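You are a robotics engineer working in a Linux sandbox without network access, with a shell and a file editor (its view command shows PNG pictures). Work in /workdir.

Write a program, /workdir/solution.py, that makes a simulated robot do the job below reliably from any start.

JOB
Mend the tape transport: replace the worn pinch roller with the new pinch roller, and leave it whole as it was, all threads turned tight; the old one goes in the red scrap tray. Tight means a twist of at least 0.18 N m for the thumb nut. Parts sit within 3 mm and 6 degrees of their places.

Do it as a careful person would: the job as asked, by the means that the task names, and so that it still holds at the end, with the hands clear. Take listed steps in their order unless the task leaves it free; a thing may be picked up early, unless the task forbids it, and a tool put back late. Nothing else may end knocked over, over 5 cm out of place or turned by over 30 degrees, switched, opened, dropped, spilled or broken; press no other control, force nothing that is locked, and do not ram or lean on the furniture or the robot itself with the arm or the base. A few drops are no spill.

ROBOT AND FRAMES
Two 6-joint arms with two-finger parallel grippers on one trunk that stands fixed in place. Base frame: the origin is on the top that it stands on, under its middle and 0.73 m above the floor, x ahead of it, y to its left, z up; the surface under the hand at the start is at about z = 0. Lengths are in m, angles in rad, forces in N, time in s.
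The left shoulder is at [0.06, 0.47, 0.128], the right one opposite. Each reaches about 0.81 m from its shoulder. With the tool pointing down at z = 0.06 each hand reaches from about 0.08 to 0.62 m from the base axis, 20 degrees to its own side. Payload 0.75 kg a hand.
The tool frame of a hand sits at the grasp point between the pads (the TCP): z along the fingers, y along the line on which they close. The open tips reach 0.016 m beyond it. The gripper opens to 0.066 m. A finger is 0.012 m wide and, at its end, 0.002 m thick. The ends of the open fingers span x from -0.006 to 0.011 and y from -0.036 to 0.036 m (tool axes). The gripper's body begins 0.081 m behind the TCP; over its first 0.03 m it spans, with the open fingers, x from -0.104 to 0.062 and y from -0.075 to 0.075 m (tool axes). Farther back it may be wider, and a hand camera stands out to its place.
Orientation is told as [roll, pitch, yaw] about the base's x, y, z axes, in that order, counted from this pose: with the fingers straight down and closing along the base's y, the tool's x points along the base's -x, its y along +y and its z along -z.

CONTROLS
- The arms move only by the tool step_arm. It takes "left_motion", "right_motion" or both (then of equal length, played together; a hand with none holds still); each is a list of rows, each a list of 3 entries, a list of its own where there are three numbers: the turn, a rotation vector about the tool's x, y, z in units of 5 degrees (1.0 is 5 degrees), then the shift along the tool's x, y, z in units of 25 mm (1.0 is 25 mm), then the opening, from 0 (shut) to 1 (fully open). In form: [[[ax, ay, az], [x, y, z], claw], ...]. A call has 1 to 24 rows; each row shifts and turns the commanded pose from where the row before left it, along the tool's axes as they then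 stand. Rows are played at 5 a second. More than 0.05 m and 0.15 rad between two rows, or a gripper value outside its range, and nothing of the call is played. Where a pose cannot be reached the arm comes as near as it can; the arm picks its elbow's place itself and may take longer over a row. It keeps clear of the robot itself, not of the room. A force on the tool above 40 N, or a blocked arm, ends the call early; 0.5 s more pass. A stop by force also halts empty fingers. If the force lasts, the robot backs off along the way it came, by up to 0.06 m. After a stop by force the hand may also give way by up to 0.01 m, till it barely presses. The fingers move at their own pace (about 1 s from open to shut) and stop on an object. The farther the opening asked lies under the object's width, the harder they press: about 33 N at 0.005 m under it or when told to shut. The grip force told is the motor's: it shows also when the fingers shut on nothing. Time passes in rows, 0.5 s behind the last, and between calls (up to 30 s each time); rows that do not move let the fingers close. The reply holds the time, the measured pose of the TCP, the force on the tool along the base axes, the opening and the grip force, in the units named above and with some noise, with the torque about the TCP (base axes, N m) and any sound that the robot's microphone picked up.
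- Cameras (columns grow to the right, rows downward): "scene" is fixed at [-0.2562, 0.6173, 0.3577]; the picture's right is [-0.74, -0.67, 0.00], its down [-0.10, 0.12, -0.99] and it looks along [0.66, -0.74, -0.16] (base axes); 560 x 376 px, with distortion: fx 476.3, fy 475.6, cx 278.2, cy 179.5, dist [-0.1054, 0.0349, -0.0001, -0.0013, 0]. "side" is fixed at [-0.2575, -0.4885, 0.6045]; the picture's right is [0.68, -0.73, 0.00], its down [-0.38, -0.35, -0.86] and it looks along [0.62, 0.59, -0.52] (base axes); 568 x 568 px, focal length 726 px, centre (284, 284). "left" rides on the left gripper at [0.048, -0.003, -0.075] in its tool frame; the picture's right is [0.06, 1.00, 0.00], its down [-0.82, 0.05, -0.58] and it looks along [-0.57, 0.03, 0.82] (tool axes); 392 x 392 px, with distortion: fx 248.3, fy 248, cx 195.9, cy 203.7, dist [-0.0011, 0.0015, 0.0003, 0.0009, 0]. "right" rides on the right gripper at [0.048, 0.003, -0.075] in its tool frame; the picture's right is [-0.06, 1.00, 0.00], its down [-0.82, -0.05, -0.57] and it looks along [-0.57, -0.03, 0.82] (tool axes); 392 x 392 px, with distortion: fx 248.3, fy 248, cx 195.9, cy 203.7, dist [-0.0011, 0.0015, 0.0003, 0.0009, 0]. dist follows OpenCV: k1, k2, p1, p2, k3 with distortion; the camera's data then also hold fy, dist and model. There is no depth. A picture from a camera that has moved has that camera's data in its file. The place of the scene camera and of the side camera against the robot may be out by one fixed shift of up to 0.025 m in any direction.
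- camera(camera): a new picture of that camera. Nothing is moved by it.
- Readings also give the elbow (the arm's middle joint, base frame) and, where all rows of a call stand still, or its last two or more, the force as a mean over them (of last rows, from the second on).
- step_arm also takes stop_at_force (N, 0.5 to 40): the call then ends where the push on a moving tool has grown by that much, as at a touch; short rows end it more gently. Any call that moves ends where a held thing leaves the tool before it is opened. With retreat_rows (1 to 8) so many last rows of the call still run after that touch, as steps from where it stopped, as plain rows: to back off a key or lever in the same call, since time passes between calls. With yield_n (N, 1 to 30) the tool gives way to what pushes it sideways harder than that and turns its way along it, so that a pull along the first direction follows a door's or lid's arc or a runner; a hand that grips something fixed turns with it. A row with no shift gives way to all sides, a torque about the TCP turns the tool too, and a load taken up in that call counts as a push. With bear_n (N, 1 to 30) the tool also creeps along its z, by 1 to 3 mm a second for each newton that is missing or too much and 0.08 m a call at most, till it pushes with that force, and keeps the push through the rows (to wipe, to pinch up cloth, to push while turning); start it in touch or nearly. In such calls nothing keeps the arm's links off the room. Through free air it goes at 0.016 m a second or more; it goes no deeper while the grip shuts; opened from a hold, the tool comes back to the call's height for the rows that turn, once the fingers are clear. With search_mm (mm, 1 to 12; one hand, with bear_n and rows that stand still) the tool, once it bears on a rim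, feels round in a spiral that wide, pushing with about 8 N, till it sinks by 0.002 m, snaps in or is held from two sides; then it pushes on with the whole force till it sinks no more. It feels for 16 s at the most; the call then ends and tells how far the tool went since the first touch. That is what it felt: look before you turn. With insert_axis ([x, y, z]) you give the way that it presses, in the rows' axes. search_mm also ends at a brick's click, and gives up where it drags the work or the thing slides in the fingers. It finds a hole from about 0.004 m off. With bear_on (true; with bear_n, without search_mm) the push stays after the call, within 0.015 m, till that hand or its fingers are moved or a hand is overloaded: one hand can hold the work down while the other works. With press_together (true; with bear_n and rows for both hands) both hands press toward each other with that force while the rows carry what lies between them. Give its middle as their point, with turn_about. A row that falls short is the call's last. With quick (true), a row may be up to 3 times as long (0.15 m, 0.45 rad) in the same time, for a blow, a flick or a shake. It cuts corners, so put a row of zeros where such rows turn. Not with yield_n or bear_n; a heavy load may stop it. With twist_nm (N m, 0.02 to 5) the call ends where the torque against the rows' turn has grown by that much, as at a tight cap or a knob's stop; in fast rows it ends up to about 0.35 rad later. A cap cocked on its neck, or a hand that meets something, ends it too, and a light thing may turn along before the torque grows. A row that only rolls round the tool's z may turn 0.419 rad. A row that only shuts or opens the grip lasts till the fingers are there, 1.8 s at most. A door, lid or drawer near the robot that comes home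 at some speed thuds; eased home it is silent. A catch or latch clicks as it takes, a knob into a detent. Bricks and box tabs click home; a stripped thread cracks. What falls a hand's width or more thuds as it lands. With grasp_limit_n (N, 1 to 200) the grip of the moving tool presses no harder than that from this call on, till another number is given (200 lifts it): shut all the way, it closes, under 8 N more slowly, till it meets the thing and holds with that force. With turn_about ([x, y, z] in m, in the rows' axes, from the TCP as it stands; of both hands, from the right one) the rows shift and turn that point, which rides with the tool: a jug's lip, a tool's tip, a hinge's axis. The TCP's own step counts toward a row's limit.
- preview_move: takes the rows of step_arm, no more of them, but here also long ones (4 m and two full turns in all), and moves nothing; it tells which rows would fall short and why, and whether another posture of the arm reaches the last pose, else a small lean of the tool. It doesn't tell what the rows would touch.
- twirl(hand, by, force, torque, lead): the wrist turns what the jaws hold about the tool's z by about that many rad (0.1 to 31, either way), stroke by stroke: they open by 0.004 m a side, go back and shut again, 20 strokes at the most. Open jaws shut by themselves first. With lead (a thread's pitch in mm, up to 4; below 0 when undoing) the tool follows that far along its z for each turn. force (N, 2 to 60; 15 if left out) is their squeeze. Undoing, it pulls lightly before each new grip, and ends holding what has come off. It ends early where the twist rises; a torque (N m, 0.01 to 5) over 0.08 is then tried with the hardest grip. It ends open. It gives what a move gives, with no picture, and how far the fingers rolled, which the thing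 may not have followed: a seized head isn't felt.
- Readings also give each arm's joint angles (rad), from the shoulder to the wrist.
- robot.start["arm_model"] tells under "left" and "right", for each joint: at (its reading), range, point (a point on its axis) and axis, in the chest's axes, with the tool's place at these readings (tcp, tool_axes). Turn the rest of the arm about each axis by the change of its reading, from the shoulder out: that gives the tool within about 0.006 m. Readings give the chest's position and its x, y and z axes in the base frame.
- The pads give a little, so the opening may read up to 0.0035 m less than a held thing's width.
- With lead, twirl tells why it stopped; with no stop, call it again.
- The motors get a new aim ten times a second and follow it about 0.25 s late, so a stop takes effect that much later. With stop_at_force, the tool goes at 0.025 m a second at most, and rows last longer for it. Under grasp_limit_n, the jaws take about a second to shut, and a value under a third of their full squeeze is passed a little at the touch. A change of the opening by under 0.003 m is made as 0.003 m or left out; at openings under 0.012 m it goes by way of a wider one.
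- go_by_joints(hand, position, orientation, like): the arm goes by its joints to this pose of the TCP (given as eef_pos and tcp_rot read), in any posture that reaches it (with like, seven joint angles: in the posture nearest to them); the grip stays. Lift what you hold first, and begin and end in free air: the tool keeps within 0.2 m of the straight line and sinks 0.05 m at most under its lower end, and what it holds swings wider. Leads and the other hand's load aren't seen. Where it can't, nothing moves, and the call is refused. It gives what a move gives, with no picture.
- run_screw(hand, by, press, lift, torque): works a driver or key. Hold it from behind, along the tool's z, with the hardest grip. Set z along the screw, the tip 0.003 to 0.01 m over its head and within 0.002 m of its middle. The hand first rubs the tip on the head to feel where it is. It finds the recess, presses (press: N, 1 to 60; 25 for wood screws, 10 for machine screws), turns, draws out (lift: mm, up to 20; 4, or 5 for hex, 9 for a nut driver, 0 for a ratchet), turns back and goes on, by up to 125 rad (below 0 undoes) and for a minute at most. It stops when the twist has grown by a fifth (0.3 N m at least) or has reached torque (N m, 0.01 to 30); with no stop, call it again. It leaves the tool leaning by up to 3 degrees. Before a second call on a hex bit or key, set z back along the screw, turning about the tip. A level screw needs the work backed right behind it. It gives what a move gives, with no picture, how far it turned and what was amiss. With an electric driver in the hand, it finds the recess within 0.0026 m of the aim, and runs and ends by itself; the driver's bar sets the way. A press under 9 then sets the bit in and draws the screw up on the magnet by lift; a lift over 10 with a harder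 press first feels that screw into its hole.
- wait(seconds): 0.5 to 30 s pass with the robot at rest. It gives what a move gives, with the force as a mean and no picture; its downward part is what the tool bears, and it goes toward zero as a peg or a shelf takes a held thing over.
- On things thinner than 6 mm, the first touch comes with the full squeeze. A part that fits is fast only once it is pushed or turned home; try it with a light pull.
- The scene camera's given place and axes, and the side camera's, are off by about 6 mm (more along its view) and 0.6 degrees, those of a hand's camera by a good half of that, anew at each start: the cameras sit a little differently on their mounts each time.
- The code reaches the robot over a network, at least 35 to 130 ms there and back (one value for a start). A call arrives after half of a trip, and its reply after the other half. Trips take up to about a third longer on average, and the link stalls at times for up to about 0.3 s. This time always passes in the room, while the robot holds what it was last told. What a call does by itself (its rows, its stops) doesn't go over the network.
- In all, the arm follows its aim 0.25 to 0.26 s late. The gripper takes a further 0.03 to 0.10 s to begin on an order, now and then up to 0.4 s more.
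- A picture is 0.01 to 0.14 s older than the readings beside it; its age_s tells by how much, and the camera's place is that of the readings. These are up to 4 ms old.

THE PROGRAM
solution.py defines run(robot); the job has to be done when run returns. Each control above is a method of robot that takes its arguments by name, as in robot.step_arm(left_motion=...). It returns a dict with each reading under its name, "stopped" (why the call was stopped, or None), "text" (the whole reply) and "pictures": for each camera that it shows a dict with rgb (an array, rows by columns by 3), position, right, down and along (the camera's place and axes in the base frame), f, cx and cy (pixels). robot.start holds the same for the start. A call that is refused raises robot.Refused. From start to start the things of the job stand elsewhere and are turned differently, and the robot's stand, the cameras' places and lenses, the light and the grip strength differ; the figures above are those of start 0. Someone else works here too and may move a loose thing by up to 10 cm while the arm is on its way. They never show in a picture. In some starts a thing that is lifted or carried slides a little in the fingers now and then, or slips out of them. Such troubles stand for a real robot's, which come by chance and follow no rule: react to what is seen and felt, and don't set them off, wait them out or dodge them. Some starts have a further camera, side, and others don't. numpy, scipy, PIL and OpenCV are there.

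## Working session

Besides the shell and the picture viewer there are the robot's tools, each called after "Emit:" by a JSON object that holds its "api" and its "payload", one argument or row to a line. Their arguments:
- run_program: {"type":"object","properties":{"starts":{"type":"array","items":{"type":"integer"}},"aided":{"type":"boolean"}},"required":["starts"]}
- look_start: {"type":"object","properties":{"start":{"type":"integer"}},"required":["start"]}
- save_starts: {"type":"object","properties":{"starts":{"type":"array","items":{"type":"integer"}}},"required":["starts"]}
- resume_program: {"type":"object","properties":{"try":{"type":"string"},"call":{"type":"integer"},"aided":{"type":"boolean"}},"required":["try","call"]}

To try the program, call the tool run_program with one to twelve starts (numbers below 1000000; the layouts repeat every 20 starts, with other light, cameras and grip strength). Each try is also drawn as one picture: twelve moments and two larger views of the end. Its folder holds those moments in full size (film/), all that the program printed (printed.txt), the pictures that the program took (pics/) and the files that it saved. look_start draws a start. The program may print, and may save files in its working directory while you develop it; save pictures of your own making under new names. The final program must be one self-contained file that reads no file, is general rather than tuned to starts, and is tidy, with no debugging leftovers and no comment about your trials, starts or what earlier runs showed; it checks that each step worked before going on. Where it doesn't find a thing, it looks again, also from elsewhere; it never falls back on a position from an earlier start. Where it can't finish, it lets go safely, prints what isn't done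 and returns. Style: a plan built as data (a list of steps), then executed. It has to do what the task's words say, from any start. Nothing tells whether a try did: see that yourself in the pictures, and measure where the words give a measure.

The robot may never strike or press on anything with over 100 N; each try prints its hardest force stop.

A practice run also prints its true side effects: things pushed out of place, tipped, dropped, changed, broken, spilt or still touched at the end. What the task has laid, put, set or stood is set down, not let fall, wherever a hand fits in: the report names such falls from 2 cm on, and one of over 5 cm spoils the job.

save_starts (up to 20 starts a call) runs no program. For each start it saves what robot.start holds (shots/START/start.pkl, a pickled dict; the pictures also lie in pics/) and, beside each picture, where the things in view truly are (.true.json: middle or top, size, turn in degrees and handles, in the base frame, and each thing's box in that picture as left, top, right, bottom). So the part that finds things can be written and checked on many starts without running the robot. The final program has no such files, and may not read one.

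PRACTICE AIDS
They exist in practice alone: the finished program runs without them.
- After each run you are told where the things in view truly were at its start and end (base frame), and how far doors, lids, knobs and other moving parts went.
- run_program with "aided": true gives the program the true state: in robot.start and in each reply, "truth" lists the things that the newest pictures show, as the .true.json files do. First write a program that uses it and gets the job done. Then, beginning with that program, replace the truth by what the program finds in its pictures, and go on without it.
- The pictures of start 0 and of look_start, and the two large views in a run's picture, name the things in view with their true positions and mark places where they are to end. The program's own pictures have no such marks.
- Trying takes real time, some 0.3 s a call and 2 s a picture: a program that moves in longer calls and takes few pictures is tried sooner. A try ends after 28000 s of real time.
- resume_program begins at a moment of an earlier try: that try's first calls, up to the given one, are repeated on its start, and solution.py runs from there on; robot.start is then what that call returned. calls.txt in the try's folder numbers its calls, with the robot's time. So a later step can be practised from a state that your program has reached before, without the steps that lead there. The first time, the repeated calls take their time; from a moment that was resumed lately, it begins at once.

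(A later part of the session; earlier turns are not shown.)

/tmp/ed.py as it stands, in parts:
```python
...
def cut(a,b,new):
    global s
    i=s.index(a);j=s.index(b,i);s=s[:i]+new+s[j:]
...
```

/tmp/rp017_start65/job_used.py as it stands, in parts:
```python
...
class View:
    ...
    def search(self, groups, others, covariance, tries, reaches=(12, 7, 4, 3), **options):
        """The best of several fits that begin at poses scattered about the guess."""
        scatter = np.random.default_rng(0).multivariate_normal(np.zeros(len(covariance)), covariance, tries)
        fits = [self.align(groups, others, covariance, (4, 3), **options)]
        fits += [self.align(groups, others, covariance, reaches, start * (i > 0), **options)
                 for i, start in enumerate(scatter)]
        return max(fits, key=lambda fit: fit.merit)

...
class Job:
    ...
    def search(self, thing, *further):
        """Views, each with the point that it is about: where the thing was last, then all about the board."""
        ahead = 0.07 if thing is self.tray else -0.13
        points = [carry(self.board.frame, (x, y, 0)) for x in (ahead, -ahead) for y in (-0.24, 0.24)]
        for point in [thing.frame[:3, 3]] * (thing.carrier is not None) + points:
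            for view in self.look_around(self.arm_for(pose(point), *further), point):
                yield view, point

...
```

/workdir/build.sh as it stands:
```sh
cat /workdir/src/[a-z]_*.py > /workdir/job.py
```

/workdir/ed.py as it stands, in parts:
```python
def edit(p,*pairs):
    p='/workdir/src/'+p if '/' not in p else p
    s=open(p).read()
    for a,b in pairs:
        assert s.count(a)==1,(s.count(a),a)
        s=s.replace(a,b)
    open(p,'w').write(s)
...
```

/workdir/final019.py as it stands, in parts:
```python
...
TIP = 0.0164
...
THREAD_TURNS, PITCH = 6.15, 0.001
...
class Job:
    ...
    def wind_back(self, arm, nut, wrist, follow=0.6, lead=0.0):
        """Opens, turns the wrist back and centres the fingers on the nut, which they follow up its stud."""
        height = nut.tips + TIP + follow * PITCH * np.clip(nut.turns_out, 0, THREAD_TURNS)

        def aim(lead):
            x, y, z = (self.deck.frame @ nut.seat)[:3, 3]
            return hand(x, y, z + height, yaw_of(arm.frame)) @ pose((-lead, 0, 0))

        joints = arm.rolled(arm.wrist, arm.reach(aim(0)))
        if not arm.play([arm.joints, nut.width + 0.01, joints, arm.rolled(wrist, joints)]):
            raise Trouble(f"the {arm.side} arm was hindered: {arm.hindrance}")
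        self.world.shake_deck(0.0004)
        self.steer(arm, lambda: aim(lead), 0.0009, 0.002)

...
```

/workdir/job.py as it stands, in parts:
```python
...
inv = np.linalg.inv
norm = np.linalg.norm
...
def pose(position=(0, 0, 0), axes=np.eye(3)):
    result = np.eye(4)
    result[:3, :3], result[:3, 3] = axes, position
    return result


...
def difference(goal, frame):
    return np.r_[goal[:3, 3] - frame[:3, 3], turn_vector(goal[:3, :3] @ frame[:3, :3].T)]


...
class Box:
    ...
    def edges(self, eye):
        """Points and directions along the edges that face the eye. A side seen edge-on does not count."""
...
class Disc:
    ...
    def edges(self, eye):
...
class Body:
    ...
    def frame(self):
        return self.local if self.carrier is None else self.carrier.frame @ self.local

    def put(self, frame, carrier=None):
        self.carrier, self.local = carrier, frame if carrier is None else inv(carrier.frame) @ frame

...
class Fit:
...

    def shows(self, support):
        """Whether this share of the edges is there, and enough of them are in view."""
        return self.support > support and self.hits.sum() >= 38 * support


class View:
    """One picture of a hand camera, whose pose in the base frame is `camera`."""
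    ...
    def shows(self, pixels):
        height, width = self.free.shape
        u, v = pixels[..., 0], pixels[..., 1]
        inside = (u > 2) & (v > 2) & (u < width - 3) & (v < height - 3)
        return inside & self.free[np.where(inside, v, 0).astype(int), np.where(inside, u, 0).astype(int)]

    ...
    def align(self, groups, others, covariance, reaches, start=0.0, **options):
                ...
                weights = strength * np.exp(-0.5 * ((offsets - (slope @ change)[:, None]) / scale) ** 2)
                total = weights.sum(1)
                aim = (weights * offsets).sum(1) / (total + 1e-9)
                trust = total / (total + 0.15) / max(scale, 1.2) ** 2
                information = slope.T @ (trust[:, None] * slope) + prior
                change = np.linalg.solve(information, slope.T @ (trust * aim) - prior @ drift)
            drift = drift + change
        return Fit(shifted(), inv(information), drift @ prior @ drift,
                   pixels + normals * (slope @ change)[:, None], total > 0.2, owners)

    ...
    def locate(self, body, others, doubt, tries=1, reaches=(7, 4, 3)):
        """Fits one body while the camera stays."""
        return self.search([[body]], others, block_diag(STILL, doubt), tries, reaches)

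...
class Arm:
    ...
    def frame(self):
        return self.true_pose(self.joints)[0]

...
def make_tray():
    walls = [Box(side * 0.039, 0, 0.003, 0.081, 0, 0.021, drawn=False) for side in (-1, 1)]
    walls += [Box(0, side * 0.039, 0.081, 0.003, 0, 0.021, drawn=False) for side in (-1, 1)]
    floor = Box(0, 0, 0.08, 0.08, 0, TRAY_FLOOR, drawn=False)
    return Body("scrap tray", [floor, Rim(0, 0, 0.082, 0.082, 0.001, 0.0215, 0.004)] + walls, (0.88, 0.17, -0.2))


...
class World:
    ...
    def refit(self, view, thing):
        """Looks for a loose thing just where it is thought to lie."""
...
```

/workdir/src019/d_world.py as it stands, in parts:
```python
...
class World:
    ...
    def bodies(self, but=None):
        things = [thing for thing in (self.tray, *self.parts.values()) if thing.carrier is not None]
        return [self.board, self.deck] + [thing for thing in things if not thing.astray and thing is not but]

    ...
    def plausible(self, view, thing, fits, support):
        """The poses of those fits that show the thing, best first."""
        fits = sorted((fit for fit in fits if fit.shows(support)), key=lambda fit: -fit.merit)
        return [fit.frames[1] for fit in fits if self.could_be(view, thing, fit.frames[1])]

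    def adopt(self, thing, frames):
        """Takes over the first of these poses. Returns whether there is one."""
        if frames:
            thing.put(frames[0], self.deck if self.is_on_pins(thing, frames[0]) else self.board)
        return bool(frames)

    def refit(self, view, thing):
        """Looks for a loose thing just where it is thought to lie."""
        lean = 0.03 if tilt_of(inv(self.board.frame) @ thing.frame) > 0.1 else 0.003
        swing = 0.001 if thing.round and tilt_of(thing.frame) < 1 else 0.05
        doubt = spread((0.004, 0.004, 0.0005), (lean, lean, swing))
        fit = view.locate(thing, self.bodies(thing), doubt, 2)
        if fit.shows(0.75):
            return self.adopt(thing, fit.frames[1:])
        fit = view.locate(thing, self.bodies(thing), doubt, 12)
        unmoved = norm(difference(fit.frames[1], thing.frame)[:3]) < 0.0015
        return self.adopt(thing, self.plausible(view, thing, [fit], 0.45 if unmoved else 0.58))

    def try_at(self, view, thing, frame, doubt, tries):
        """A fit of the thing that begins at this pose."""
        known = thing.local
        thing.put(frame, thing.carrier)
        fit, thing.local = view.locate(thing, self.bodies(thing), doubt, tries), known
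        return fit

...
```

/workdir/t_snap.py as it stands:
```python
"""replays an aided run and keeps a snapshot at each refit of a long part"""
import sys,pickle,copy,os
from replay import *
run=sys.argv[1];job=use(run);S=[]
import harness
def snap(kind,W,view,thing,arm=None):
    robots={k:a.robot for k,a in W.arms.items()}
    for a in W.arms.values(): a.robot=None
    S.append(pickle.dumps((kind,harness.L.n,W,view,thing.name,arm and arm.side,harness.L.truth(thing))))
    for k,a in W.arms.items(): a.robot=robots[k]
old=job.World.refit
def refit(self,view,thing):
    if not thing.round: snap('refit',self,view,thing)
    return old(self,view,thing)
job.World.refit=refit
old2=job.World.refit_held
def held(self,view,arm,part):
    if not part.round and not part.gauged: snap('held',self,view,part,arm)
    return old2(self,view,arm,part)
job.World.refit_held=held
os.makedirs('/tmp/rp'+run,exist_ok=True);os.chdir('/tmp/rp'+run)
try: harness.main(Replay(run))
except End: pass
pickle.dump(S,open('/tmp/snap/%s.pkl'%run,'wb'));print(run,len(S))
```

```bash
cd /workdir; cat > t_shift.py <<'EOF'
import sys,pickle,glob,numpy as np
import importlib.util
src=open('/workdir/job.py').read()
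src=src.replace("pixels + normals * (slope @ change)[:, None], total > 0.2, owners)","pixels + normals * (slope @ change)[:, None], total > 0.2, owners).also(normals,edges[:,3:5])").replace("    def shows(self, support):","    def also(self,n,w):\n        self.n,self.w=n,w;return self\n\n    def shows(self, support):")
import types;job=types.ModuleType('job');sys.modules['job']=job;exec(src,job.__dict__)
from job import *
from scipy.linalg import eigvalsh
def weak(f,a):
    v=getattr(f,a,None)
    if v is None: return -1,0
    return eigvalsh(v[f.hits].T@v[f.hits],v.T@v+1e-6*np.eye(2))[0],np.linalg.eigvalsh(v.T@v)[0]
old=View.locate
def loc(self,*a,**k):
    global F;F=old(self,*a,**k);return F
View.locate=loc
for fn in sys.argv[1:]:
    for b in pickle.load(open(fn,'rb')):
        out=[]
        for sh in (0,.008,-.015,.03,-.06):
            kind,n,W,view,name,side,truth=pickle.loads(b)
            if kind!='refit' or name=='scrap tray' and sh: break
            t=W.parts.get(name,W.tray);f0=t.frame;t.put(t.frame@pose((0,sh,0)),t.carrier)
            ok=W.refit(view,t);e=(inv(f0)@t.frame)[1,3]*1e3
            out.append('%s%4.0f s%.2f n%.2f w%.2f/%2.0f'%('+' if ok else '-',e,F.support,weak(F,'n')[0],*weak(F,'w')))
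        if out: print(fn[-6:-4],n,name[:6].ljust(6),' | '.join(out),flush=True)
EOF
export OMP_NUM_THREADS=1; time (ls /tmp/snap/*.pkl | xargs -P2 -n3 python3 t_shift.py | sort -k1,1 -k2,2n)
```

```text
61 163 cover  +   0 s1.00 n1.00 w1.00/18 | +   0 s1.00 n1.00 w1.00/18 | + -19 s0.75 n0.28 w0.25/18 | +  24 s0.77 n0.60 w0.59/21 | + -58 s0.76 n0.29 w0.25/18
61 228 shield +   0 s0.97 n0.96 w0.96/26 | +   0 s0.97 n0.96 w0.96/26 | + -15 s0.54 n0.13 w0.10/32 | +  30 s0.62 n0.33 w0.33/20 | - -60 s0.47 n0.36 w0.35/49
61 488 scrap  +   0 s0.96 n0.95 w0.95/20
61 490 scrap  +  -1 s0.94 n0.93 w0.94/22
61 497 shield +  -1 s0.98 n0.93 w0.93/27 | +   0 s0.96 n0.90 w0.89/27 | + -15 s0.66 n0.12 w0.10/32 | +  35 s0.71 n0.32 w0.32/22 | - -60 s0.58 n0.43 w0.42/49
61 499 shield +  -0 s0.96 n0.94 w0.94/26 | +  -0 s0.96 n0.94 w0.94/26 | - -15 s0.52 n0.22 w0.20/32 | -  30 s0.58 n0.25 w0.24/19 | + -60 s0.47 n0.37 w0.35/49
61 518 shield +   1 s0.97 n0.90 w0.89/27 | +   1 s0.97 n0.90 w0.89/27 | + -15 s0.65 n0.13 w0.10/32 | +  35 s0.70 n0.31 w0.30/22 | + -61 s0.60 n0.50 w0.49/49
61 520 shield +   0 s0.94 n0.93 w0.93/26 | +   0 s0.94 n0.93 w0.93/26 | - -15 s0.56 n0.27 w0.27/32 | -  30 s0.58 n0.19 w0.16/19 | + -61 s0.50 n0.39 w0.38/49
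61 679 cover  +   0 s1.00 n1.00 w1.00/18 | +   0 s1.00 n1.00 w1.00/18 | + -19 s0.76 n0.28 w0.25/18 | +  27 s0.75 n0.69 w0.70/25 | + -57 s0.79 n0.30 w0.27/18
61 681 cover  +   0 s1.00 n1.00 w1.00/18 | +   0 s1.00 n1.00 w1.00/18 | +  -7 s0.75 n0.24 w0.17/18 | +  20 s0.83 n0.79 w0.81/18 | + -56 s0.86 n0.60 w0.56/18
62 178 cover  +   0 s1.00 n1.00 w1.00/18 | +   0 s1.00 n1.00 w1.00/18 | + -19 s0.75 n0.28 w0.25/18 | +  25 s0.77 n0.67 w0.67/21 | + -57 s0.82 n0.38 w0.34/18
62 251 shield +  -1 s0.96 n0.93 w0.92/26 | +  -0 s0.91 n0.81 w0.80/26 | +  -2 s0.96 n0.93 w0.92/26 | -  30 s0.56 n0.51 w0.51/39 | + -55 s0.66 n0.16 w0.14/18
62 431 scrap  +   0 s0.94 n0.93 w0.94/20
62 433 scrap  +  -0 s0.93 n0.92 w0.92/24
62 440 shield +   0 s1.00 n1.00 w1.00/27 | +   0 s1.00 n1.00 w1.00/27 | + -11 s0.71 n0.20 w0.19/27 | +  37 s0.65 n0.56 w0.56/39 | + -54 s0.74 n0.37 w0.35/22
62 442 shield +  -0 s0.95 n0.94 w0.93/31 | +  -0 s0.95 n0.94 w0.93/31 | - -15 s0.58 n0.16 w0.14/25 | -  30 s0.51 n0.38 w0.38/39 | + -57 s0.65 n0.19 w0.16/17
62 541 cover  +   0 s1.00 n1.00 w1.00/18 | +   0 s1.00 n1.00 w1.00/18 | +  -7 s0.76 n0.21 w0.17/18 | +  27 s0.74 n0.63 w0.63/25 | + -57 s0.79 n0.30 w0.27/18
62 543 cover  +   0 s1.00 n1.00 w1.00/18 | +   0 s1.00 n1.00 w1.00/18 | +  -0 s1.00 n1.00 w1.00/18 | +  20 s0.81 n0.70 w0.70/18 | + -55 s0.82 n0.52 w0.48/18
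63 173 cover  +  -0 s1.00 n1.00 w1.00/18 | +  -0 s1.00 n1.00 w1.00/18 | + -24 s0.81 n0.69 w0.70/18 | +  35 s0.83 n0.50 w0.48/18 | + -59 s0.52 n0.12 w0.11/36
63 243 shield +  -0 s0.99 n0.96 w0.96/25 | +  -0 s0.99 n0.96 w0.96/26 | - -15 s0.56 n0.13 w0.12/25 | -  30 s0.54 n0.47 w0.47/38 | + -59 s0.59 n0.15 w0.14/17
63 412 scrap  +  -0 s0.96 n0.95 w0.95/20
63 414 scrap  +   3 s0.92 n0.91 w0.95/22
63 422 shield +   1 s1.00 n1.00 w1.00/27 | +   1 s1.00 n1.00 w1.00/27 | + -12 s0.72 n0.27 w0.26/27 | +  37 s0.66 n0.61 w0.62/39 | + -58 s0.66 n0.26 w0.24/22
63 424 shield +  -0 s0.97 n0.95 w0.95/26 | +  -0 s0.96 n0.93 w0.93/26 | + -16 s0.54 n0.13 w0.12/25 | -  30 s0.46 n0.38 w0.38/39 | + -58 s0.62 n0.19 w0.17/18
63 566 cover  +  -0 s1.00 n1.00 w1.00/18 | +   0 s1.00 n1.00 w1.00/18 | + -25 s0.77 n0.66 w0.66/21 | +  34 s0.80 n0.33 w0.29/18 | - -60 s0.55 n0.19 w0.18/36
63 568 cover  +   0 s1.00 n1.00 w1.00/18 | +   0 s1.00 n1.00 w1.00/18 | + -19 s0.83 n0.77 w0.79/18 | +  31 s0.77 n0.34 w0.28/18 | - -60 s0.52 n0.13 w0.10/36
64 159 cover  +   0 s1.00 n1.00 w1.00/18 | +   0 s1.00 n1.00 w1.00/18 | +  -7 s0.75 n0.22 w0.17/18 | +  25 s0.82 n0.71 w0.72/20 | + -59 s0.78 n0.39 w0.36/18
64 230 shield +  -1 s0.93 n0.82 w0.81/26 | +   1 s0.96 n0.93 w0.92/26 | + -18 s0.60 n0.19 w0.18/20 | -  30 s0.50 n0.46 w0.46/39 | + -58 s0.64 n0.23 w0.22/18
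64 503 scrap  +  -1 s0.96 n0.95 w0.95/20
64 505 scrap  +   0 s0.81 n0.78 w0.84/24
64 512 shield +  -0 s1.00 n1.00 w1.00/27 | +   1 s1.00 n1.00 w1.00/27 | + -12 s0.73 n0.29 w0.28/27 | +  38 s0.63 n0.51 w0.51/39 | + -57 s0.71 n0.28 w0.26/22
64 514 shield +  -0 s0.96 n0.93 w0.93/26 | -   8 s0.55 n0.13 w0.11/31 | - -15 s0.55 n0.17 w0.16/25 | -  30 s0.49 n0.39 w0.40/39 | + -57 s0.63 n0.25 w0.23/17
64 658 cover  +   0 s1.00 n1.00 w1.00/18 | +   0 s1.00 n1.00 w1.00/18 | + -19 s0.77 n0.33 w0.31/18 | +  26 s0.75 n0.71 w0.72/22 | + -57 s0.79 n0.30 w0.27/18
64 660 cover  +  -0 s1.00 n1.00 w1.00/18 | +   0 s1.00 n1.00 w1.00/18 | +  -0 s1.00 n1.00 w1.00/18 | +  21 s0.77 n0.58 w0.61/18 | + -57 s0.83 n0.56 w0.53/18
65 176 cover  +  -0 s1.00 n1.00 w1.00/18 | +  -0 s1.00 n1.00 w1.00/18 | + -24 s0.82 n0.77 w0.79/18 | +  35 s0.84 n0.54 w0.52/18 | - -60 s0.52 n0.11 w0.10/36
65 237 shield +  -0 s0.96 n0.92 w0.92/25 | +  -0 s0.96 n0.92 w0.92/25 | + -14 s0.53 n0.12 w0.10/31 | +  32 s0.62 n0.35 w0.34/19 | - -60 s0.46 n0.35 w0.34/48
65 372 scrap  +   0 s0.97 n0.97 w0.97/32
65 374 scrap  +   1 s0.92 n0.90 w0.90/31
65 381 shield +  -0 s0.97 n0.96 w0.96/27 | +  -0 s0.96 n0.95 w0.95/27 | + -15 s0.66 n0.14 w0.11/32 | +  34 s0.73 n0.42 w0.41/22 | - -60 s0.56 n0.40 w0.39/49
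65 383 shield +   0 s0.97 n0.95 w0.96/26 | +   1 s0.96 n0.93 w0.93/26 | + -15 s0.48 n0.12 w0.10/31 | +  36 s0.58 n0.25 w0.23/19 | - -60 s0.43 n0.33 w0.31/49
65 467 cover  +  -1 s0.70 n0.21 w0.17/18 | +  18 s1.00 n1.00 w1.00/18 | + -25 s0.68 n0.60 w0.62/22 | +  25 s0.74 n0.21 w0.17/18 | - -60 s0.50 n0.20 w0.21/36
65 469 cover  -   0 s0.08 n0.05 w0.06/18 | -   8 s0.14 n0.00 w-0.00/18 | - -15 s0.19 n0.08 w0.08/18 | -  30 s0.16 n0.14 w0.16/18 | - -60 s0.07 n0.06 w0.06/36
65 474 cover  -   0 s0.16 n0.00 w0.00/18 | -   8 s0.24 n0.01 w-0.00/18 | - -15 s0.16 n0.00 w0.00/18 | -  30 s0.42 n0.02 w-0.00/18 | - -60 s0.13 n0.10 w0.12/36
65 482 cover  +   0 s0.99 n0.98 w0.99/18 | +   0 s0.99 n0.98 w0.99/18 | + -18 s0.70 n0.23 w0.17/18 | +  29 s0.76 n0.29 w0.24/18 | + -59 s0.50 n0.12 w0.10/36
79 173 cover  +   0 s1.00 n1.00 w1.00/18 | +   0 s1.00 n1.00 w1.00/18 | + -24 s0.77 n0.66 w0.67/21 | +  34 s0.83 n0.43 w0.38/18 | - -60 s0.52 n0.14 w0.13/36
79 246 shield +   1 s0.99 n0.96 w0.96/25 | +   1 s0.99 n0.96 w0.96/25 | - -15 s0.55 n0.16 w0.14/30 | +  32 s0.59 n0.25 w0.25/20 | + -61 s0.49 n0.36 w0.35/48
79 357 scrap  +  -0 s0.93 n0.92 w0.92/20
79 359 scrap  +   1 s0.82 n0.79 w0.86/25
79 366 shield +   0 s0.99 n0.99 w0.99/27 | +   0 s0.99 n0.99 w0.99/27 | + -14 s0.67 n0.14 w0.11/32 | +  37 s0.76 n0.48 w0.47/22 | + -60 s0.58 n0.40 w0.40/49
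79 368 shield +   0 s0.99 n0.96 w0.96/24 | +   0 s0.99 n0.96 w0.96/24 | + -14 s0.57 n0.14 w0.11/30 | -  30 s0.58 n0.19 w0.16/19 | + -61 s0.48 n0.37 w0.36/47
79 707 shield +   2 s0.77 n0.63 w0.63/27 | +  19 s0.59 n0.08 w0.08/27 | +   2 s0.81 n0.64 w0.63/27 | +  41 s0.62 n0.09 w0.09/22 | - -60 s0.53 n0.25 w0.25/44
79 709 shield +   1 s0.68 n0.62 w0.60/25 | -   8 s0.51 n0.39 w0.38/25 | - -15 s0.54 n0.37 w0.36/30 | -  30 s0.44 n0.02 w0.00/19 | - -60 s0.42 n0.29 w0.27/48
79 721 shield +   1 s0.75 n0.59 w0.53/32 | +   5 s0.74 n0.54 w0.48/30 | +  -7 s0.75 n0.58 w0.53/32 | +  33 s0.63 n0.30 w0.23/22 | - -60 s0.54 n0.05 w0.00/22
79 723 shield +  -1 s0.71 n0.63 w0.60/25 | +   8 s0.51 n0.39 w0.40/25 | - -15 s0.43 n0.16 w0.15/20 | +  31 s0.52 n0.36 w0.34/20 | + -59 s0.49 n0.05 w0.02/17
real	0m18.218s
user	0m30.201s
sys	0m0.435s
```

```bash
cd /workdir
python3 - <<'EOF'
from ed import edit
edit('d_world.py',('''        fit = view.locate(thing, self.bodies(thing), doubt, 2)
        if fit.shows(0.75):
''','''        fit = view.locate(thing, self.bodies(thing), doubt, 2)
        if not (thing.round or fit.shows(0.9)) and self.has_slid(view, thing, fit, doubt):
            return False
        if fit.shows(0.75):
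'''),('''    def try_at(self, view, thing, frame, doubt, tries):''','''    def has_slid(self, view, thing, fit, doubt):
        """Whether a thing with straight edges is seen better farther along them than by this fit."""
        slides = [distance * way for distance in np.linspace(-0.1, 0.1, 21) for way in np.eye(3)[:2]]
        best = max((self.try_at(view, thing, thing.frame @ pose(slide), doubt, 1) for slide in slides),
                   key=lambda other: other.merit)
        return best.shows(fit.support + 0.08) and norm(difference(best.frames[1], thing.frame)[:3]) > 0.006

    def try_at(self, view, thing, frame, doubt, tries):'''))
EOF
sh build.sh; cat > t_shift.py <<'EOF'
import sys,pickle,glob,time,numpy as np
from job import *
for fn in sys.argv[1:]:
    for b in pickle.load(open(fn,'rb')):
        out=[];t0=time.time()
        for sh in ((0,0),(0,.004),(0,.008),(0,-.015),(0,.03),(0,-.04),(0,-.06),(0,.09),(.02,0),(-.04,0),(.003,0)):
            kind,n,W,view,name,side,truth=pickle.loads(b)
            if kind!='refit': break
            t=W.parts.get(name,W.tray);f0=t.frame;t.put(t.frame@pose((*sh,0)),t.carrier)
            ok=W.refit(view,t);e=norm((inv(f0)@t.frame)[:2,3])*1e3
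            out.append('%3.0f'%e if ok else '  -')
        if out: print(fn[-6:-4],n,name[:6].ljust(6),' '.join(out),'%.1fs'%(time.time()-t0),flush=True)
EOF
export OMP_NUM_THREADS=1; time (ls /tmp/snap/*.pkl | xargs -P2 -n3 python3 t_shift.py | sort -k1,1 -k2,2n)
```

```text
61 163 cover    0   0   0   -   -   -   -   -   -   -   0 7.3s
61 228 shield   0   0   -   -   -   -   -   -   -   -   0 7.7s
61 488 scrap    0   3   3   -   -   -   -   -   -   -   3 7.0s
61 490 scrap    1   2   -   -   -   -   -   -   -   -   2 7.3s
61 497 shield   1   0   0   -   -   -   -   -   -   -   1 7.4s
61 499 shield   0   0   0   -   -   -   -   -   -   -   0 5.8s
61 518 shield   2   2   2   -   -   -   -   -   -   -   2 5.1s
61 520 shield   0   0   -   -   -   -   -   -   -   -   1 5.0s
61 679 cover    0   0   0   -   -  38   -   -   -   -   0 3.9s
61 681 cover    0   0   0   -   -   -   -   -   -   -   0 4.2s
62 178 cover    0   0   0   -   -   -   -   -   -   -   0 4.3s
62 251 shield   1   1   0   -   -   -   -   -   -   -   2 3.9s
62 431 scrap    1   4   4   -   -   -   -   -   -   -   1 4.1s
62 433 scrap    0   2   -   -   -   -   -   -   -   -   2 4.7s
62 440 shield   0   0   0   -   -   -   -   -   -   -   0 4.3s
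62 442 shield   0   1   0   -   -   -   -   -   -   -   0 3.8s
62 541 cover    0   0   0   -   -   -   -   -   -   -   0 4.3s
62 543 cover    0   0   0   -   -   -   -   -   -   -   0 4.2s
63 173 cover    0   0   0   -   -   -   -   -   -   -   0 4.2s
63 243 shield   0   1   0   -   -   -   -   -   -   -   1 3.9s
63 412 scrap    1   2   2   -   -   -   -   -   -   -   1 4.2s
63 414 scrap    3   3   -   -   -  40   -   -   -   -   3 7.5s
63 422 shield   1   1   1   -   -   -   -   -   -   -   1 6.8s
63 424 shield   0   0   0   -   -   -   -   -   -   -   0 4.6s
63 566 cover    0   0   0   -   -   -   -   -   -   -   0 7.3s
63 568 cover    0   0   0   -   -   -   -   -   -   -   0 7.1s
64 159 cover    0   0   0   -   -   -   -   -   -   -   0 7.0s
64 230 shield   1   1   1   -   -   -   -   -   -   -   1 6.6s
64 503 scrap    1   2   2   -   -   -   -   -   -   -   2 7.0s
64 505 scrap    0   3   -   -   -   -   -   -   -   -   3 10.0s
64 512 shield   1   1   1   -   -   -   -   -   -   -   1 7.1s
64 514 shield   1   1   -   -   -   -   -   -   -   -   1 7.3s
64 658 cover    0   0   0   -   -  38   -   -   -   -   0 6.0s
64 660 cover    0   0   0   -   -   -   -   -   -   -   0 6.4s
65 176 cover    0   0   0   -   -   -   -   -   -   -   0 4.9s
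65 237 shield   0   0   0   -   -   -   -   -   -   -   0 3.8s
65 372 scrap    0   0   0   -   -   -   -   -   -   -   0 4.5s
65 374 scrap    1   -   -   -   -   -   -   -   -   -   1 5.5s
65 381 shield   1   1   1   -   -   -   -   -   -   -   1 4.2s
65 383 shield   0   0   1   -   -   -   -   -   -   -   0 3.7s
65 467 cover    -   -  18   -   -   -   -   -   -   -   5 6.0s
65 469 cover    -   -   -   -   -   -   -   -   -   -   - 6.6s
65 474 cover    -   -   -   -   -   -   -   -   -   -   - 6.4s
65 482 cover    0   0   0   -   -   -   -   -   -   -   0 4.2s
79 173 cover    0   0   0   -   -   -   -   -   -   -   0 5.6s
79 246 shield   1   1   1   -   -   -   -   -   -   -   1 6.3s
79 357 scrap    1   1   2   -   -   -   -   -   -   -   1 4.7s
79 359 scrap    1   3   -   -   -   -   -   -   -   -   - 6.2s
79 366 shield   0   0   0   -   -   -   -   -   -   -   0 7.0s
79 368 shield   0   0   0   -   -   -   -   -   -   -   1 5.7s
79 707 shield   2   2   -   -   -   -   -   -   -   -   2 10.2s
79 709 shield   1   4   -   -   -   -   -   -   -   -   0 11.3s
79 721 shield   1   3   5   -   -   -   -   -   -   -   1 12.2s
79 723 shield   1   1   -   -   -   -   -   -   -   -   1 9.7s
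real	3m7.074s
user	5m24.563s
sys	0m0.323s
```

```bash
cd /workdir; python3 - <<'EOF'
from ed import cut
cut('d_world.py','''        if not (thing.round or fit.shows(0.9)) and self.has_slid''','''    def try_at(''','''        frames = fit.frames[1:]
        if not fit.shows(0.75):
            fit = view.locate(thing, self.bodies(thing), doubt, 12)
            unmoved = norm(difference(fit.frames[1], thing.frame)[:3]) < 0.0015
            frames = self.plausible(view, thing, [fit], 0.45 if unmoved else 0.58)
        return bool(frames) and not self.has_slid(view, thing, fit, doubt) and self.adopt(thing, frames)

    def has_slid(self, view, thing, fit, doubt):
        """Whether a thing with straight edges is seen better farther along them than where this fit has it."""
        if thing.round or fit.support > 0.95:
            return False
        slides = [distance * way for distance in np.linspace(-0.1, 0.1, 21) for way in np.eye(3)[:2]]
        best = max((self.try_at(view, thing, thing.frame @ pose(slide), doubt, 1) for slide in slides),
                   key=lambda other: other.merit)
        return best.shows(fit.support + 0.05) and norm(difference(best.frames[1], fit.frames[1])[:3]) > 0.008

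''')
EOF
sh build.sh; export OMP_NUM_THREADS=1; time (ls /tmp/snap/*.pkl | xargs -P2 -n3 python3 t_shift.py | sort -k1,1 -k2,2n)
```

```text
61 163 cover    0   0   0   -   -   -   -   -   -   -   0 5.1s
61 228 shield   0   0   0   -   -   -   -   -   -   -   0 5.6s
61 488 scrap    0   3   3   -   -   -   -   -   -   -   3 4.3s
61 490 scrap    1   2   2   -   -   -   -   -   -   -   2 6.8s
61 497 shield   1   0   0   -   -   -   -   -   -   -   1 5.6s
61 499 shield   0   0   0   -   -   -   -   -   -   -   0 4.2s
61 518 shield   2   2   2   -   -   -   -   -   -   -   2 7.4s
61 520 shield   0   0   0   -   -   -   -   -   -   -   1 7.1s
61 679 cover    0   0   0   -   -   -   -   -   -   -   0 5.5s
61 681 cover    0   0   0   7   -   -   -   -   -   -   0 7.0s
62 178 cover    0   0   0   -   -   -   -   -   -   -   0 5.3s
62 251 shield   1   1   0   2   -   -   -   -   -   -   2 4.0s
62 431 scrap    1   4   4   -   -   -   -   -   -   -   1 6.1s
62 433 scrap    0   2   3   -   -   -   -   -   -   -   2 5.3s
62 440 shield   0   0   0   -   -   -   -   -   -   -   0 5.8s
62 442 shield   0   1   0   -   -   -   -   -   -   -   0 6.6s
62 541 cover    0   0   0   7   -   -   -   -   -   -   0 5.1s
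62 543 cover    0   0   0   0   -   -   -   -   -   -   0 3.9s
63 173 cover    0   0   0   -   -   -   -   -   -   -   0 6.5s
63 243 shield   0   1   0   -   -   -   -   -   -   -   1 3.8s
63 412 scrap    1   2   2   4   -   -   -   -   -   -   1 3.5s
63 414 scrap    3   3   4   -   -  40   -   -   -   -   3 8.9s
63 422 shield   1   1   1   -   -   -   -   -   -   -   1 5.9s
63 424 shield   0   0   0   -   -   -   -   -   -   -   0 4.5s
63 566 cover    0   0   0   -   -   -   -   -   -   -   0 5.2s
63 568 cover    0   0   0   -   -   -   -   -   -   -   0 5.1s
64 159 cover    0   0   0   7   -   -   -   -   -   -   0 5.0s
64 230 shield   1   1   1   -   -   -   -   -   -   -   1 6.6s
64 503 scrap    1   2   2   -   -   -   -   -   -   -   2 2.8s
64 505 scrap    0   3   3   -   -   -   -   -   -   -   3 7.8s
64 512 shield   1   1   1   -   -   -   -   -   -   -   1 6.1s
64 514 shield   1   1   -   -   -   -   -   -   -   -   1 4.9s
64 658 cover    0   0   0   -   -   -   -   -   -   -   0 5.3s
64 660 cover    0   0   0   0   -   -   -   -   -   -   0 4.2s
65 176 cover    0   0   0   -   -   -   -   -   -   -   0 5.6s
65 237 shield   0   0   0   -   -   -   -   -   -   -   0 5.8s
65 372 scrap    0   0   0   -   -   -   -   -   8   -   0 5.0s
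65 374 scrap    1   1   1   -   -   -   -   -   -   -   1 6.0s
65 381 shield   1   1   1   -   -   -   -   -   -   -   1 5.2s
65 383 shield   0   0   1   -   -   -   -   -   -   -   0 4.8s
65 467 cover    -  12  18   -  26   -   -   -   -   -   5 6.8s
65 469 cover    -   -   -   -   -   -   -   -   -   -   - 2.4s
65 474 cover    -   -   -   -   -   -   -   -   -   -   - 2.5s
65 482 cover    0   0   0   -   -   -   -   -   -   -   0 6.3s
79 173 cover    0   0   0   -   -   -   -   -   -   -   0 4.5s
79 246 shield   1   1   1   -   -   -   -   -   -   -   1 5.0s
79 357 scrap    1   1   2   4   -   -   -   -   -   -   1 7.6s
79 359 scrap    1   3   4   -   -   -   -   -   -   -   3 7.5s
79 366 shield   0   0   0   -   -   -   -   -   -   -   0 7.4s
79 368 shield   0   0   0   -   -   -   -   -   -   -   1 4.1s
79 707 shield   2   2   -   2   -   -   -   -   -   -   2 8.7s
79 709 shield   1   4   -   -   -   -   -   -   -   -   0 5.7s
79 721 shield   1   3   5   7   -   -   -   -   -   -   1 8.7s
79 723 shield   1   1   -   -   -   -   -   -   -   -   1 7.2s
real	2m40.479s
user	4m59.876s
sys	0m0.324s
```

```bash
cd /workdir; python3 - <<'EOF'
from ed import edit
edit('d_world.py',("fit.frames[1])[:3]) > 0.008","fit.frames[1])[:3]) > 0.005"))
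EOF
sh build.sh; cat an_tight6.py; python3 - <<'EOF'
import re,glob
for f in sorted(glob.glob('/workdir/runs/01[57]_start*/log.txt')):
    L=open(f).read().split('\n');out=[]
    for i,l in enumerate(L):
        if ' firm_up ' in l:
            # the last grip of run_down before, and the grip of firm_up
            b=[x for x in L[:i] if ' touch ' in x][-1];a=next(x for x in L[i:] if ' touch ' in x)
            z=lambda x:float(re.search(r'tool \[(.*?)\]',x).group(1).split()[2])-16.4-111
            o=[x for x in L[:i] if ' twist ' in x][-1]
            out.append('%.1f/%.1f out %s'%(z(b),z(a),re.search(r'out (\S+)',o).group(1)))
    print(f[14:25],' | '.join(out))
EOF
```

```text
import sys,re,glob,numpy as np
from replay import entries
for f in sorted(glob.glob('runs/01[57]*/log.txt')):
    run=f.split('/')[1];L=open(f).read().split('\n')
    if not any('clear_hands' in l for l in L): continue
    E=entries(run);st=[(int(l.split()[0][1:]),l) for l in L if '=== STEP' in l]
    looks={int(l.split()[0][1:]):l for l in L if ' look ' in l}
    for i,(c0,l) in enumerate(st):
        if 'start_nut' not in l: continue
        tot=0;last=None;G=[];cur=None;lk=None
        for c in range(c0,st[i+2][0]):
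            n,a,r=E[c]
            if n=='camera': lk=looks.get(c,lk);continue
            h='left' if 'left_motion' in a else 'right';p=np.array(r[h+'_eef_pos'])
            t=min([t for t in r['truth'] if t['name']=='thumb nut'] or [dict(centre=[0,0,0])],key=lambda t:np.linalg.norm(np.array(t['centre'])-p))
            if t['centre'][2]>.128 or t['centre'][2]<.1: last=None;continue
            roll=np.degrees(r[h+'_joint angles'][6]);w=r[h+'_gripper_width']
            if last is not None:
                d=t['yaw']-last;e=(roll-lr) if w<.03 else 0;d+=360*round((e-d)/360);tot+=d
            last=t['yaw'];lr=roll
            if w<.03:
                if cur is None: cur=[];G.append((lk,cur))
                cur.append((-tot-2160,r[h+'_torque'][2],*r[h+'_contact_force'],w,p[2]))
            else: cur=None
        for lk,g in G:
            g=np.array(g);z=g[g[:,0]>3]
            if len(z)<2: continue
            state='LOW ' if g[-1,0]-max(g[0,0],0)>22 else 'ramp' if g[-1,0]-g[0,0]>2 else 'stop'
            if state=='stop': continue
            print(run[4:],l.split()[-2][0],state,'%d..%d'%(g[0,0],g[-1,0]),'F',*np.round(z[:,2:5].mean(0)).astype(int),'w%.1f'%(z[:,5].mean()*1e3),'tool',*re.search(r'tool \[(.*?)\]',lk)[1].split(),'dz %.1f'%((z[:,6].mean()-g[0,6])*1e3))
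015_start20 2.8/1.9 out 0.126
015_start21 
015_start22 
015_start23 
015_start26 1.4/1.2 out 0.295 | 1.8/1.5 out -0.039 | 2.8/3.7 out 0.066
015_start28 3.1/2.2 out 0.088 | 1.3/3.6 out 0.087
015_start29 3.0/2.6 out 0.124 | 4.1/3.8 out -0.010
015_start31 
015_start33 4.3/2.9 out 0.086 | 3.9/2.5 out 0.084
015_start36 3.1/1.5 out 0.106 | 4.2/2.0 out 0.104
015_start37 
015_start38 
017_start61 3.2/5.0 out 0.106 | 3.0/3.2 out 0.068
017_start62 3.3/2.3 out 0.106 | 3.1/3.4 out 0.023 | 3.2/2.8 out 0.108
017_start63 4.2/2.8 out 0.048 | 2.2/4.9 out 0.085
017_start64 3.1/4.7 out 0.143 | 3.7/3.2 out 0.178
017_start65 1.1/5.3 out 0.351 | 1.1/2.3 out -0.478 | 3.4/3.0 out 0.108
017_start67 2.8/1.4 out -0.107 | 3.4/4.0 out -0.194 | 4.9/1.9 out 0.087
017_start71 3.0/3.2 out -0.008 | 3.0/2.3 out 0.124
017_start73 1.4/1.8 out 0.107 | 4.3/2.8 out 0.124
017_start76 4.0/1.7 out 0.104 | 2.9/3.9 out 0.106
017_start77 3.2/3.5 out 0.046 | 4.0/3.4 out -0.165 | 2.9/3.4 out -0.247
017_start78 1.0/5.2 out 0.296 | 4.3/2.8 out 0.076 | 3.4/3.9 out 0.122
017_start79 
```

```bash
cd /workdir; cat an_thread2.py; python3 an_thread2.py 020 | cut -c1-230 | head -90
```

```text
import sys,re,glob
for f in sorted(glob.glob('runs/%s*/log.txt'%sys.argv[1]),key=lambda f:int(re.search(r'start(\d+)',f)[1])):
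    line=['== '+f.split('/')[1]];cur=None
    for l in open(f):
        if '!!' in l or 'TROUBLE' in l: line.append('\n'+l[:120]);cur=None
        m=re.search(r'THREAD (.*?) a ([-\d.]+) w ([-\d.]+) tz ([-\d.]+) open ([\d.]+) yaw ([-\d.]+)',l)
        if not m: continue
        if m[1]!=cur: line.append('\n %s: '%m[1]);cur=m[1]
        line.append('%d@%d '%(round(float(m[4])*100),-float(m[6])-90))
    print(''.join(line))
== 020_start0
 over: 27@1 27@3 29@3 25@4 22@4 18@4 11@4 8@4 14@4 22@4 30@5 28@6 35@8 37@9 35@11 37@12 44@14 45@15 52@16 49@18 48@19 46@19 45@20 35@20 31@20 42@21 30@21 29@21 22@21 33@21 43@22 43@22 46@22 47@23 15@23 17@23 11@23 20@23 33@23 33@2
== 020_start1
 over: 25@1 27@3 28@3 17@3 18@3 13@3 19@3 27@3 23@5 32@6 34@8 34@9 39@11 43@13 43@14 48@15 47@16 56@18 58@20 57@21 62@22 58@23 54@24 57@24 53@25 57@25 48@25 30@26 38@26 34@26 11@26 10@26 18@26 25@26 25@26 32@27 41@27 46@27 46@27 4
== 020_start3
 over: 19@1 25@3 23@5 32@7 36@8 32@8 27@8 25@9 28@9 12@9 3@9 14@9 14@9 19@9 29@9 43@10 44@11 37@13 40@14 44@16 41@16 43@17 34@17 35@17 32@17 32@17 24@18 23@18 13@18 20@18 3@18 18@18 16@18 28@18 36@18 50@19 42@19 35@19 38@20 42@20 
== 020_start4
 over: 25@1 25@3 28@5 36@6 23@6 28@7 25@7 17@7 15@7 12@7 24@7 31@7 31@7 39@9 41@10 40@11 43@12 44@14 45@15 40@15 41@15 32@16 31@16 26@16 25@16 24@16 18@16 18@16 5@16 15@16 26@16 30@16 38@17 45@17 9@19 10@21 
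 on: 12@25 17@28 12@32 12@35 
 waited: 13@38 17@40 14@42 12@45 15@47 
 force10: 19@49 15@52 12@54 13@56 17@59 
 force-10: 16@61 19@63 12@66 17@68 22@70 
 regripped: 14@72 17@73 14@75 17@76 24@78 17@80 18@82 16@84 20@85 22@87 
== 020_start5
 over: 25@1 27@3 30@5 26@6 31@8 34@8 31@9 26@9 23@9 16@9 18@9 15@9 19@9 22@9 32@9 42@10 44@11 50@13 46@14 50@15 48@16 45@17 41@17 38@17 39@17 33@17 31@18 20@18 20@18 19@18 13@18 17@18 25@18 36@18 38@18 49@19 49@19 44@19 44@20 43@2
== 020_start6
 over: 19@0 19@0 8@0 11@0 22@0 25@1 27@2 33@4 34@6 36@7 30@8 40@10 36@11 42@13 43@14 43@15 41@16 34@16 35@16 31@17 26@17 23@17 28@17 20@17 6@17 13@17 9@17 16@17 20@17 30@17 42@18 40@18 45@18 38@19 37@19 35@19 25@19 27@19 19@20 25@
== 020_start9
 undo: -12@-19 -4@-39 
 dz-3 side0 f0: 5@-24 9@-18 13@-12 10@-6 11@0 12@6 11@12 8@18 7@24 
 undo: -16@5 -13@-15 -8@-35 
 dz2 side0 f0: 11@-31 9@-25 13@-19 16@-14 19@-8 21@-3 30@1 
 undo: -13@-19 -7@-39 
 dz0 side2 f0: 5@-32 8@-26 8@-20 11@-14 16@-8 20@-2 25@2 41@6 
 undo: -16@-6 -7@-26 -10@-46 
 dz0 side0 f-10: 5@-39 9@-33 9@-27 14@-20 13@-14 17@-8 21@-2 32@4 
 undo: -15@-6 -12@-26 -11@-46 
 dz0 side0 f8: 5@-37 12@-31 14@-24 12@-18 14@-12 18@-6 24@0 34@5 
== 020_start10
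 undo: -10@-19 -11@-39 
 dz2 side0 f0: 5@-33 9@-28 8@-22 7@-17 16@-11 17@-6 26@-1 29@4 
 undo: -15@-9 -9@-29 -8@-49 
 dz0 side2 f0: 6@-38 4@-32 7@-25 8@-19 15@-13 16@-7 25@-1 29@3 
 undo: -14@-10 -8@-30 -7@-50 
 dz0 side0 f-10: 8@-43 7@-37 5@-30 12@-24 10@-18 13@-12 15@-6 24@1 31@6 
 undo: -18@-7 -1@-28 -6@-48 
 dz0 side0 f8: 6@-42 7@-35 8@-29 5@-23 12@-16 13@-10 17@-4 26@2 31@8 
 undo: -18@-8 -8@-28 -6@-48 
 dz0 side-2 f0: 6@-40 -1@-34 11@-28 7@-21 12@-15 10@-9 14@-3 26@3 29@8 
== 020_start12
 undo: -10@-19 -11@-40 
 dz0 side0 f-10: 6@-34 7@-28 7@-22 14@-16 16@-10 23@-5 11@2 13@8 15@14 16@21 
 undo: -21@19 -29@8 -14@-13 -10@-33 
 dz0 side0 f8: 8@-27 11@-21 11@-15 14@-9 14@-4 14@-4 21@0 26@5 36@9 
 undo: -19@-7 -11@-27 -10@-47 
 dz0 side-2 f0: 8@-40 6@-34 7@-27 4@-21 12@-15 14@-9 20@-3 29@3 
 undo: -7@-16 -11@-36 
 dz-2 side0 f-6: 6@-29 6@-23 8@-17 9@-13 10@-7 11@-1 12@5 11@11 11@17 9@23 
 undo: -17@23 -40@10 -14@-11 -17@-32 
 dz0 side0 f0: 8@-26 8@-20 16@-14 13@-7 17@-2 11@-1 20@1 28@5 39@9 
== 020_start15
 undo: -12@-19 -6@-39 
 dz-2 side0 f-6: 10@-32 8@-26 22@-20 21@-14 26@-7 19@-1 21@5 23@11 18@17 15@21 
 undo: -15@20 -34@6 -14@-15 -7@-35 
 dz0 side0 f0: 10@-30 4@-23 10@-17 9@-11 21@-5 20@0 16@0 23@3 32@7 
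 undo: -11@-11 -7@-30 -6@-51 
 dz-3 side0 f0: 6@-42 8@-36 14@-29 14@-23 8@-17 19@-11 23@-5 30@2 
 undo: -8@-18 -12@-38 
 dz2 side0 f0: 9@-33 7@-28 12@-24 13@-18 14@-12 18@-6 23@-2 31@3 
 undo: -14@-11 -9@-31 
 dz0 side2 f0: 11@-20 17@-13 16@-7 25@-1 30@5 
```

```bash
cd /workdir; python3 - <<'EOF'
from ed import edit
edit('e_job.py',('''        """Opens, turns the wrist back and centres the fingers on the nut, which they follow up its stud."""
        height = nut.tips + TIP + follow * PITCH * np.clip(nut.turns_out, 0, THREAD_TURNS)
''','''        """Opens, turns the wrist back and centres the fingers on the nut.

        They follow it up its stud, and keep clear of the cover where it is low.
        """
        height = nut.tips + TIP + max(0.0015, follow * PITCH * min(nut.turns_out, THREAD_TURNS))
'''))
EOF
sh build.sh; diff final019.py job.py; export OMP_NUM_THREADS=1; (python3 sim.py 0 > /tmp/s0.txt 2>&1 &  python3 sim.py 11 > /tmp/s11.txt 2>&1; wait); tail -n 6 /tmp/s0.txt /tmp/s11.txt; awk 'length>120' job.py | wc -l
```

```text
1024,1028c1024,1038
<         if fit.shows(0.75):
<             return self.adopt(thing, fit.frames[1:])
<         fit = view.locate(thing, self.bodies(thing), doubt, 12)
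<         unmoved = norm(difference(fit.frames[1], thing.frame)[:3]) < 0.0015
<         return self.adopt(thing, self.plausible(view, thing, [fit], 0.45 if unmoved else 0.58))
---
>         frames = fit.frames[1:]
>         if not fit.shows(0.75):
>             fit = view.locate(thing, self.bodies(thing), doubt, 12)
>             unmoved = norm(difference(fit.frames[1], thing.frame)[:3]) < 0.0015
>             frames = self.plausible(view, thing, [fit], 0.45 if unmoved else 0.58)
>         return bool(frames) and not self.has_slid(view, thing, fit, doubt) and self.adopt(thing, frames)
> 
>     def has_slid(self, view, thing, fit, doubt):
>         """Whether a thing with straight edges is seen better farther along them than where this fit has it."""
>         if thing.round or fit.support > 0.95:
>             return False
>         slides = [distance * way for distance in np.linspace(-0.1, 0.1, 21) for way in np.eye(3)[:2]]
>         best = max((self.try_at(view, thing, thing.frame @ pose(slide), doubt, 1) for slide in slides),
>                    key=lambda other: other.merit)
>         return best.shows(fit.support + 0.05) and norm(difference(best.frames[1], fit.frames[1])[:3]) > 0.005
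1610,1611c1620,1624
<         """Opens, turns the wrist back and centres the fingers on the nut, which they follow up its stud."""
<         height = nut.tips + TIP + follow * PITCH * np.clip(nut.turns_out, 0, THREAD_TURNS)
---
>         """Opens, turns the wrist back and centres the fingers on the nut.
> 
>         They follow it up its stud, and keep clear of the cover where it is low.
>         """
>         height = nut.tips + TIP + max(0.0015, follow * PITCH * min(nut.turns_out, THREAD_TURNS))
==> /tmp/s0.txt <==
   sim t=891 left left nut fall 0.0 mm off pin 0.9 [0.336 0.172 0.111]
   sim t=894 took left nut [ 2.8 -0.1 20.9]
   sim t=900 left left nut fall -0.0 mm off pin 0.1 [0.335 0.172 0.111]
24 tighten left nut True t 107 calls 56 pics 8 cpu 3
25 clear_hands True t 4 calls 1 pics 0 cpu 0
906.2500000000402 532 163 {'left nut': np.float64(-0.016643959468529704), 'right nut': np.float64(-0.01815083021327365)} {'right nut': np.float64(0.338475049031633), 'left nut': np.float64(0.3480869714611839)} True

==> /tmp/s11.txt <==
   sim t=856 left left nut fall -0.0 mm off pin 0.3 [0.335 0.272 0.111]
   sim t=859 took left nut [ 2.9 -0.1 21. ]
   sim t=867 left left nut fall -0.0 mm off pin 0.1 [0.335 0.272 0.111]
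24 tighten left nut True t 109 calls 57 pics 8 cpu 4
25 clear_hands True t 4 calls 1 pics 0 cpu 0
873.2000000000353 516 156 {'left nut': np.float64(-0.01966880316430764), 'right nut': np.float64(-0.020353329065901135)} {'right nut': np.float64(0.37743609884510565), 'left nut': np.float64(0.36460810945195765)} True
0
```

```bash
cd /workdir; cp job.py solution.py; cp job.py cand021.py; rm -rf src021; cp -r src src021
```

```text
(no output)
```

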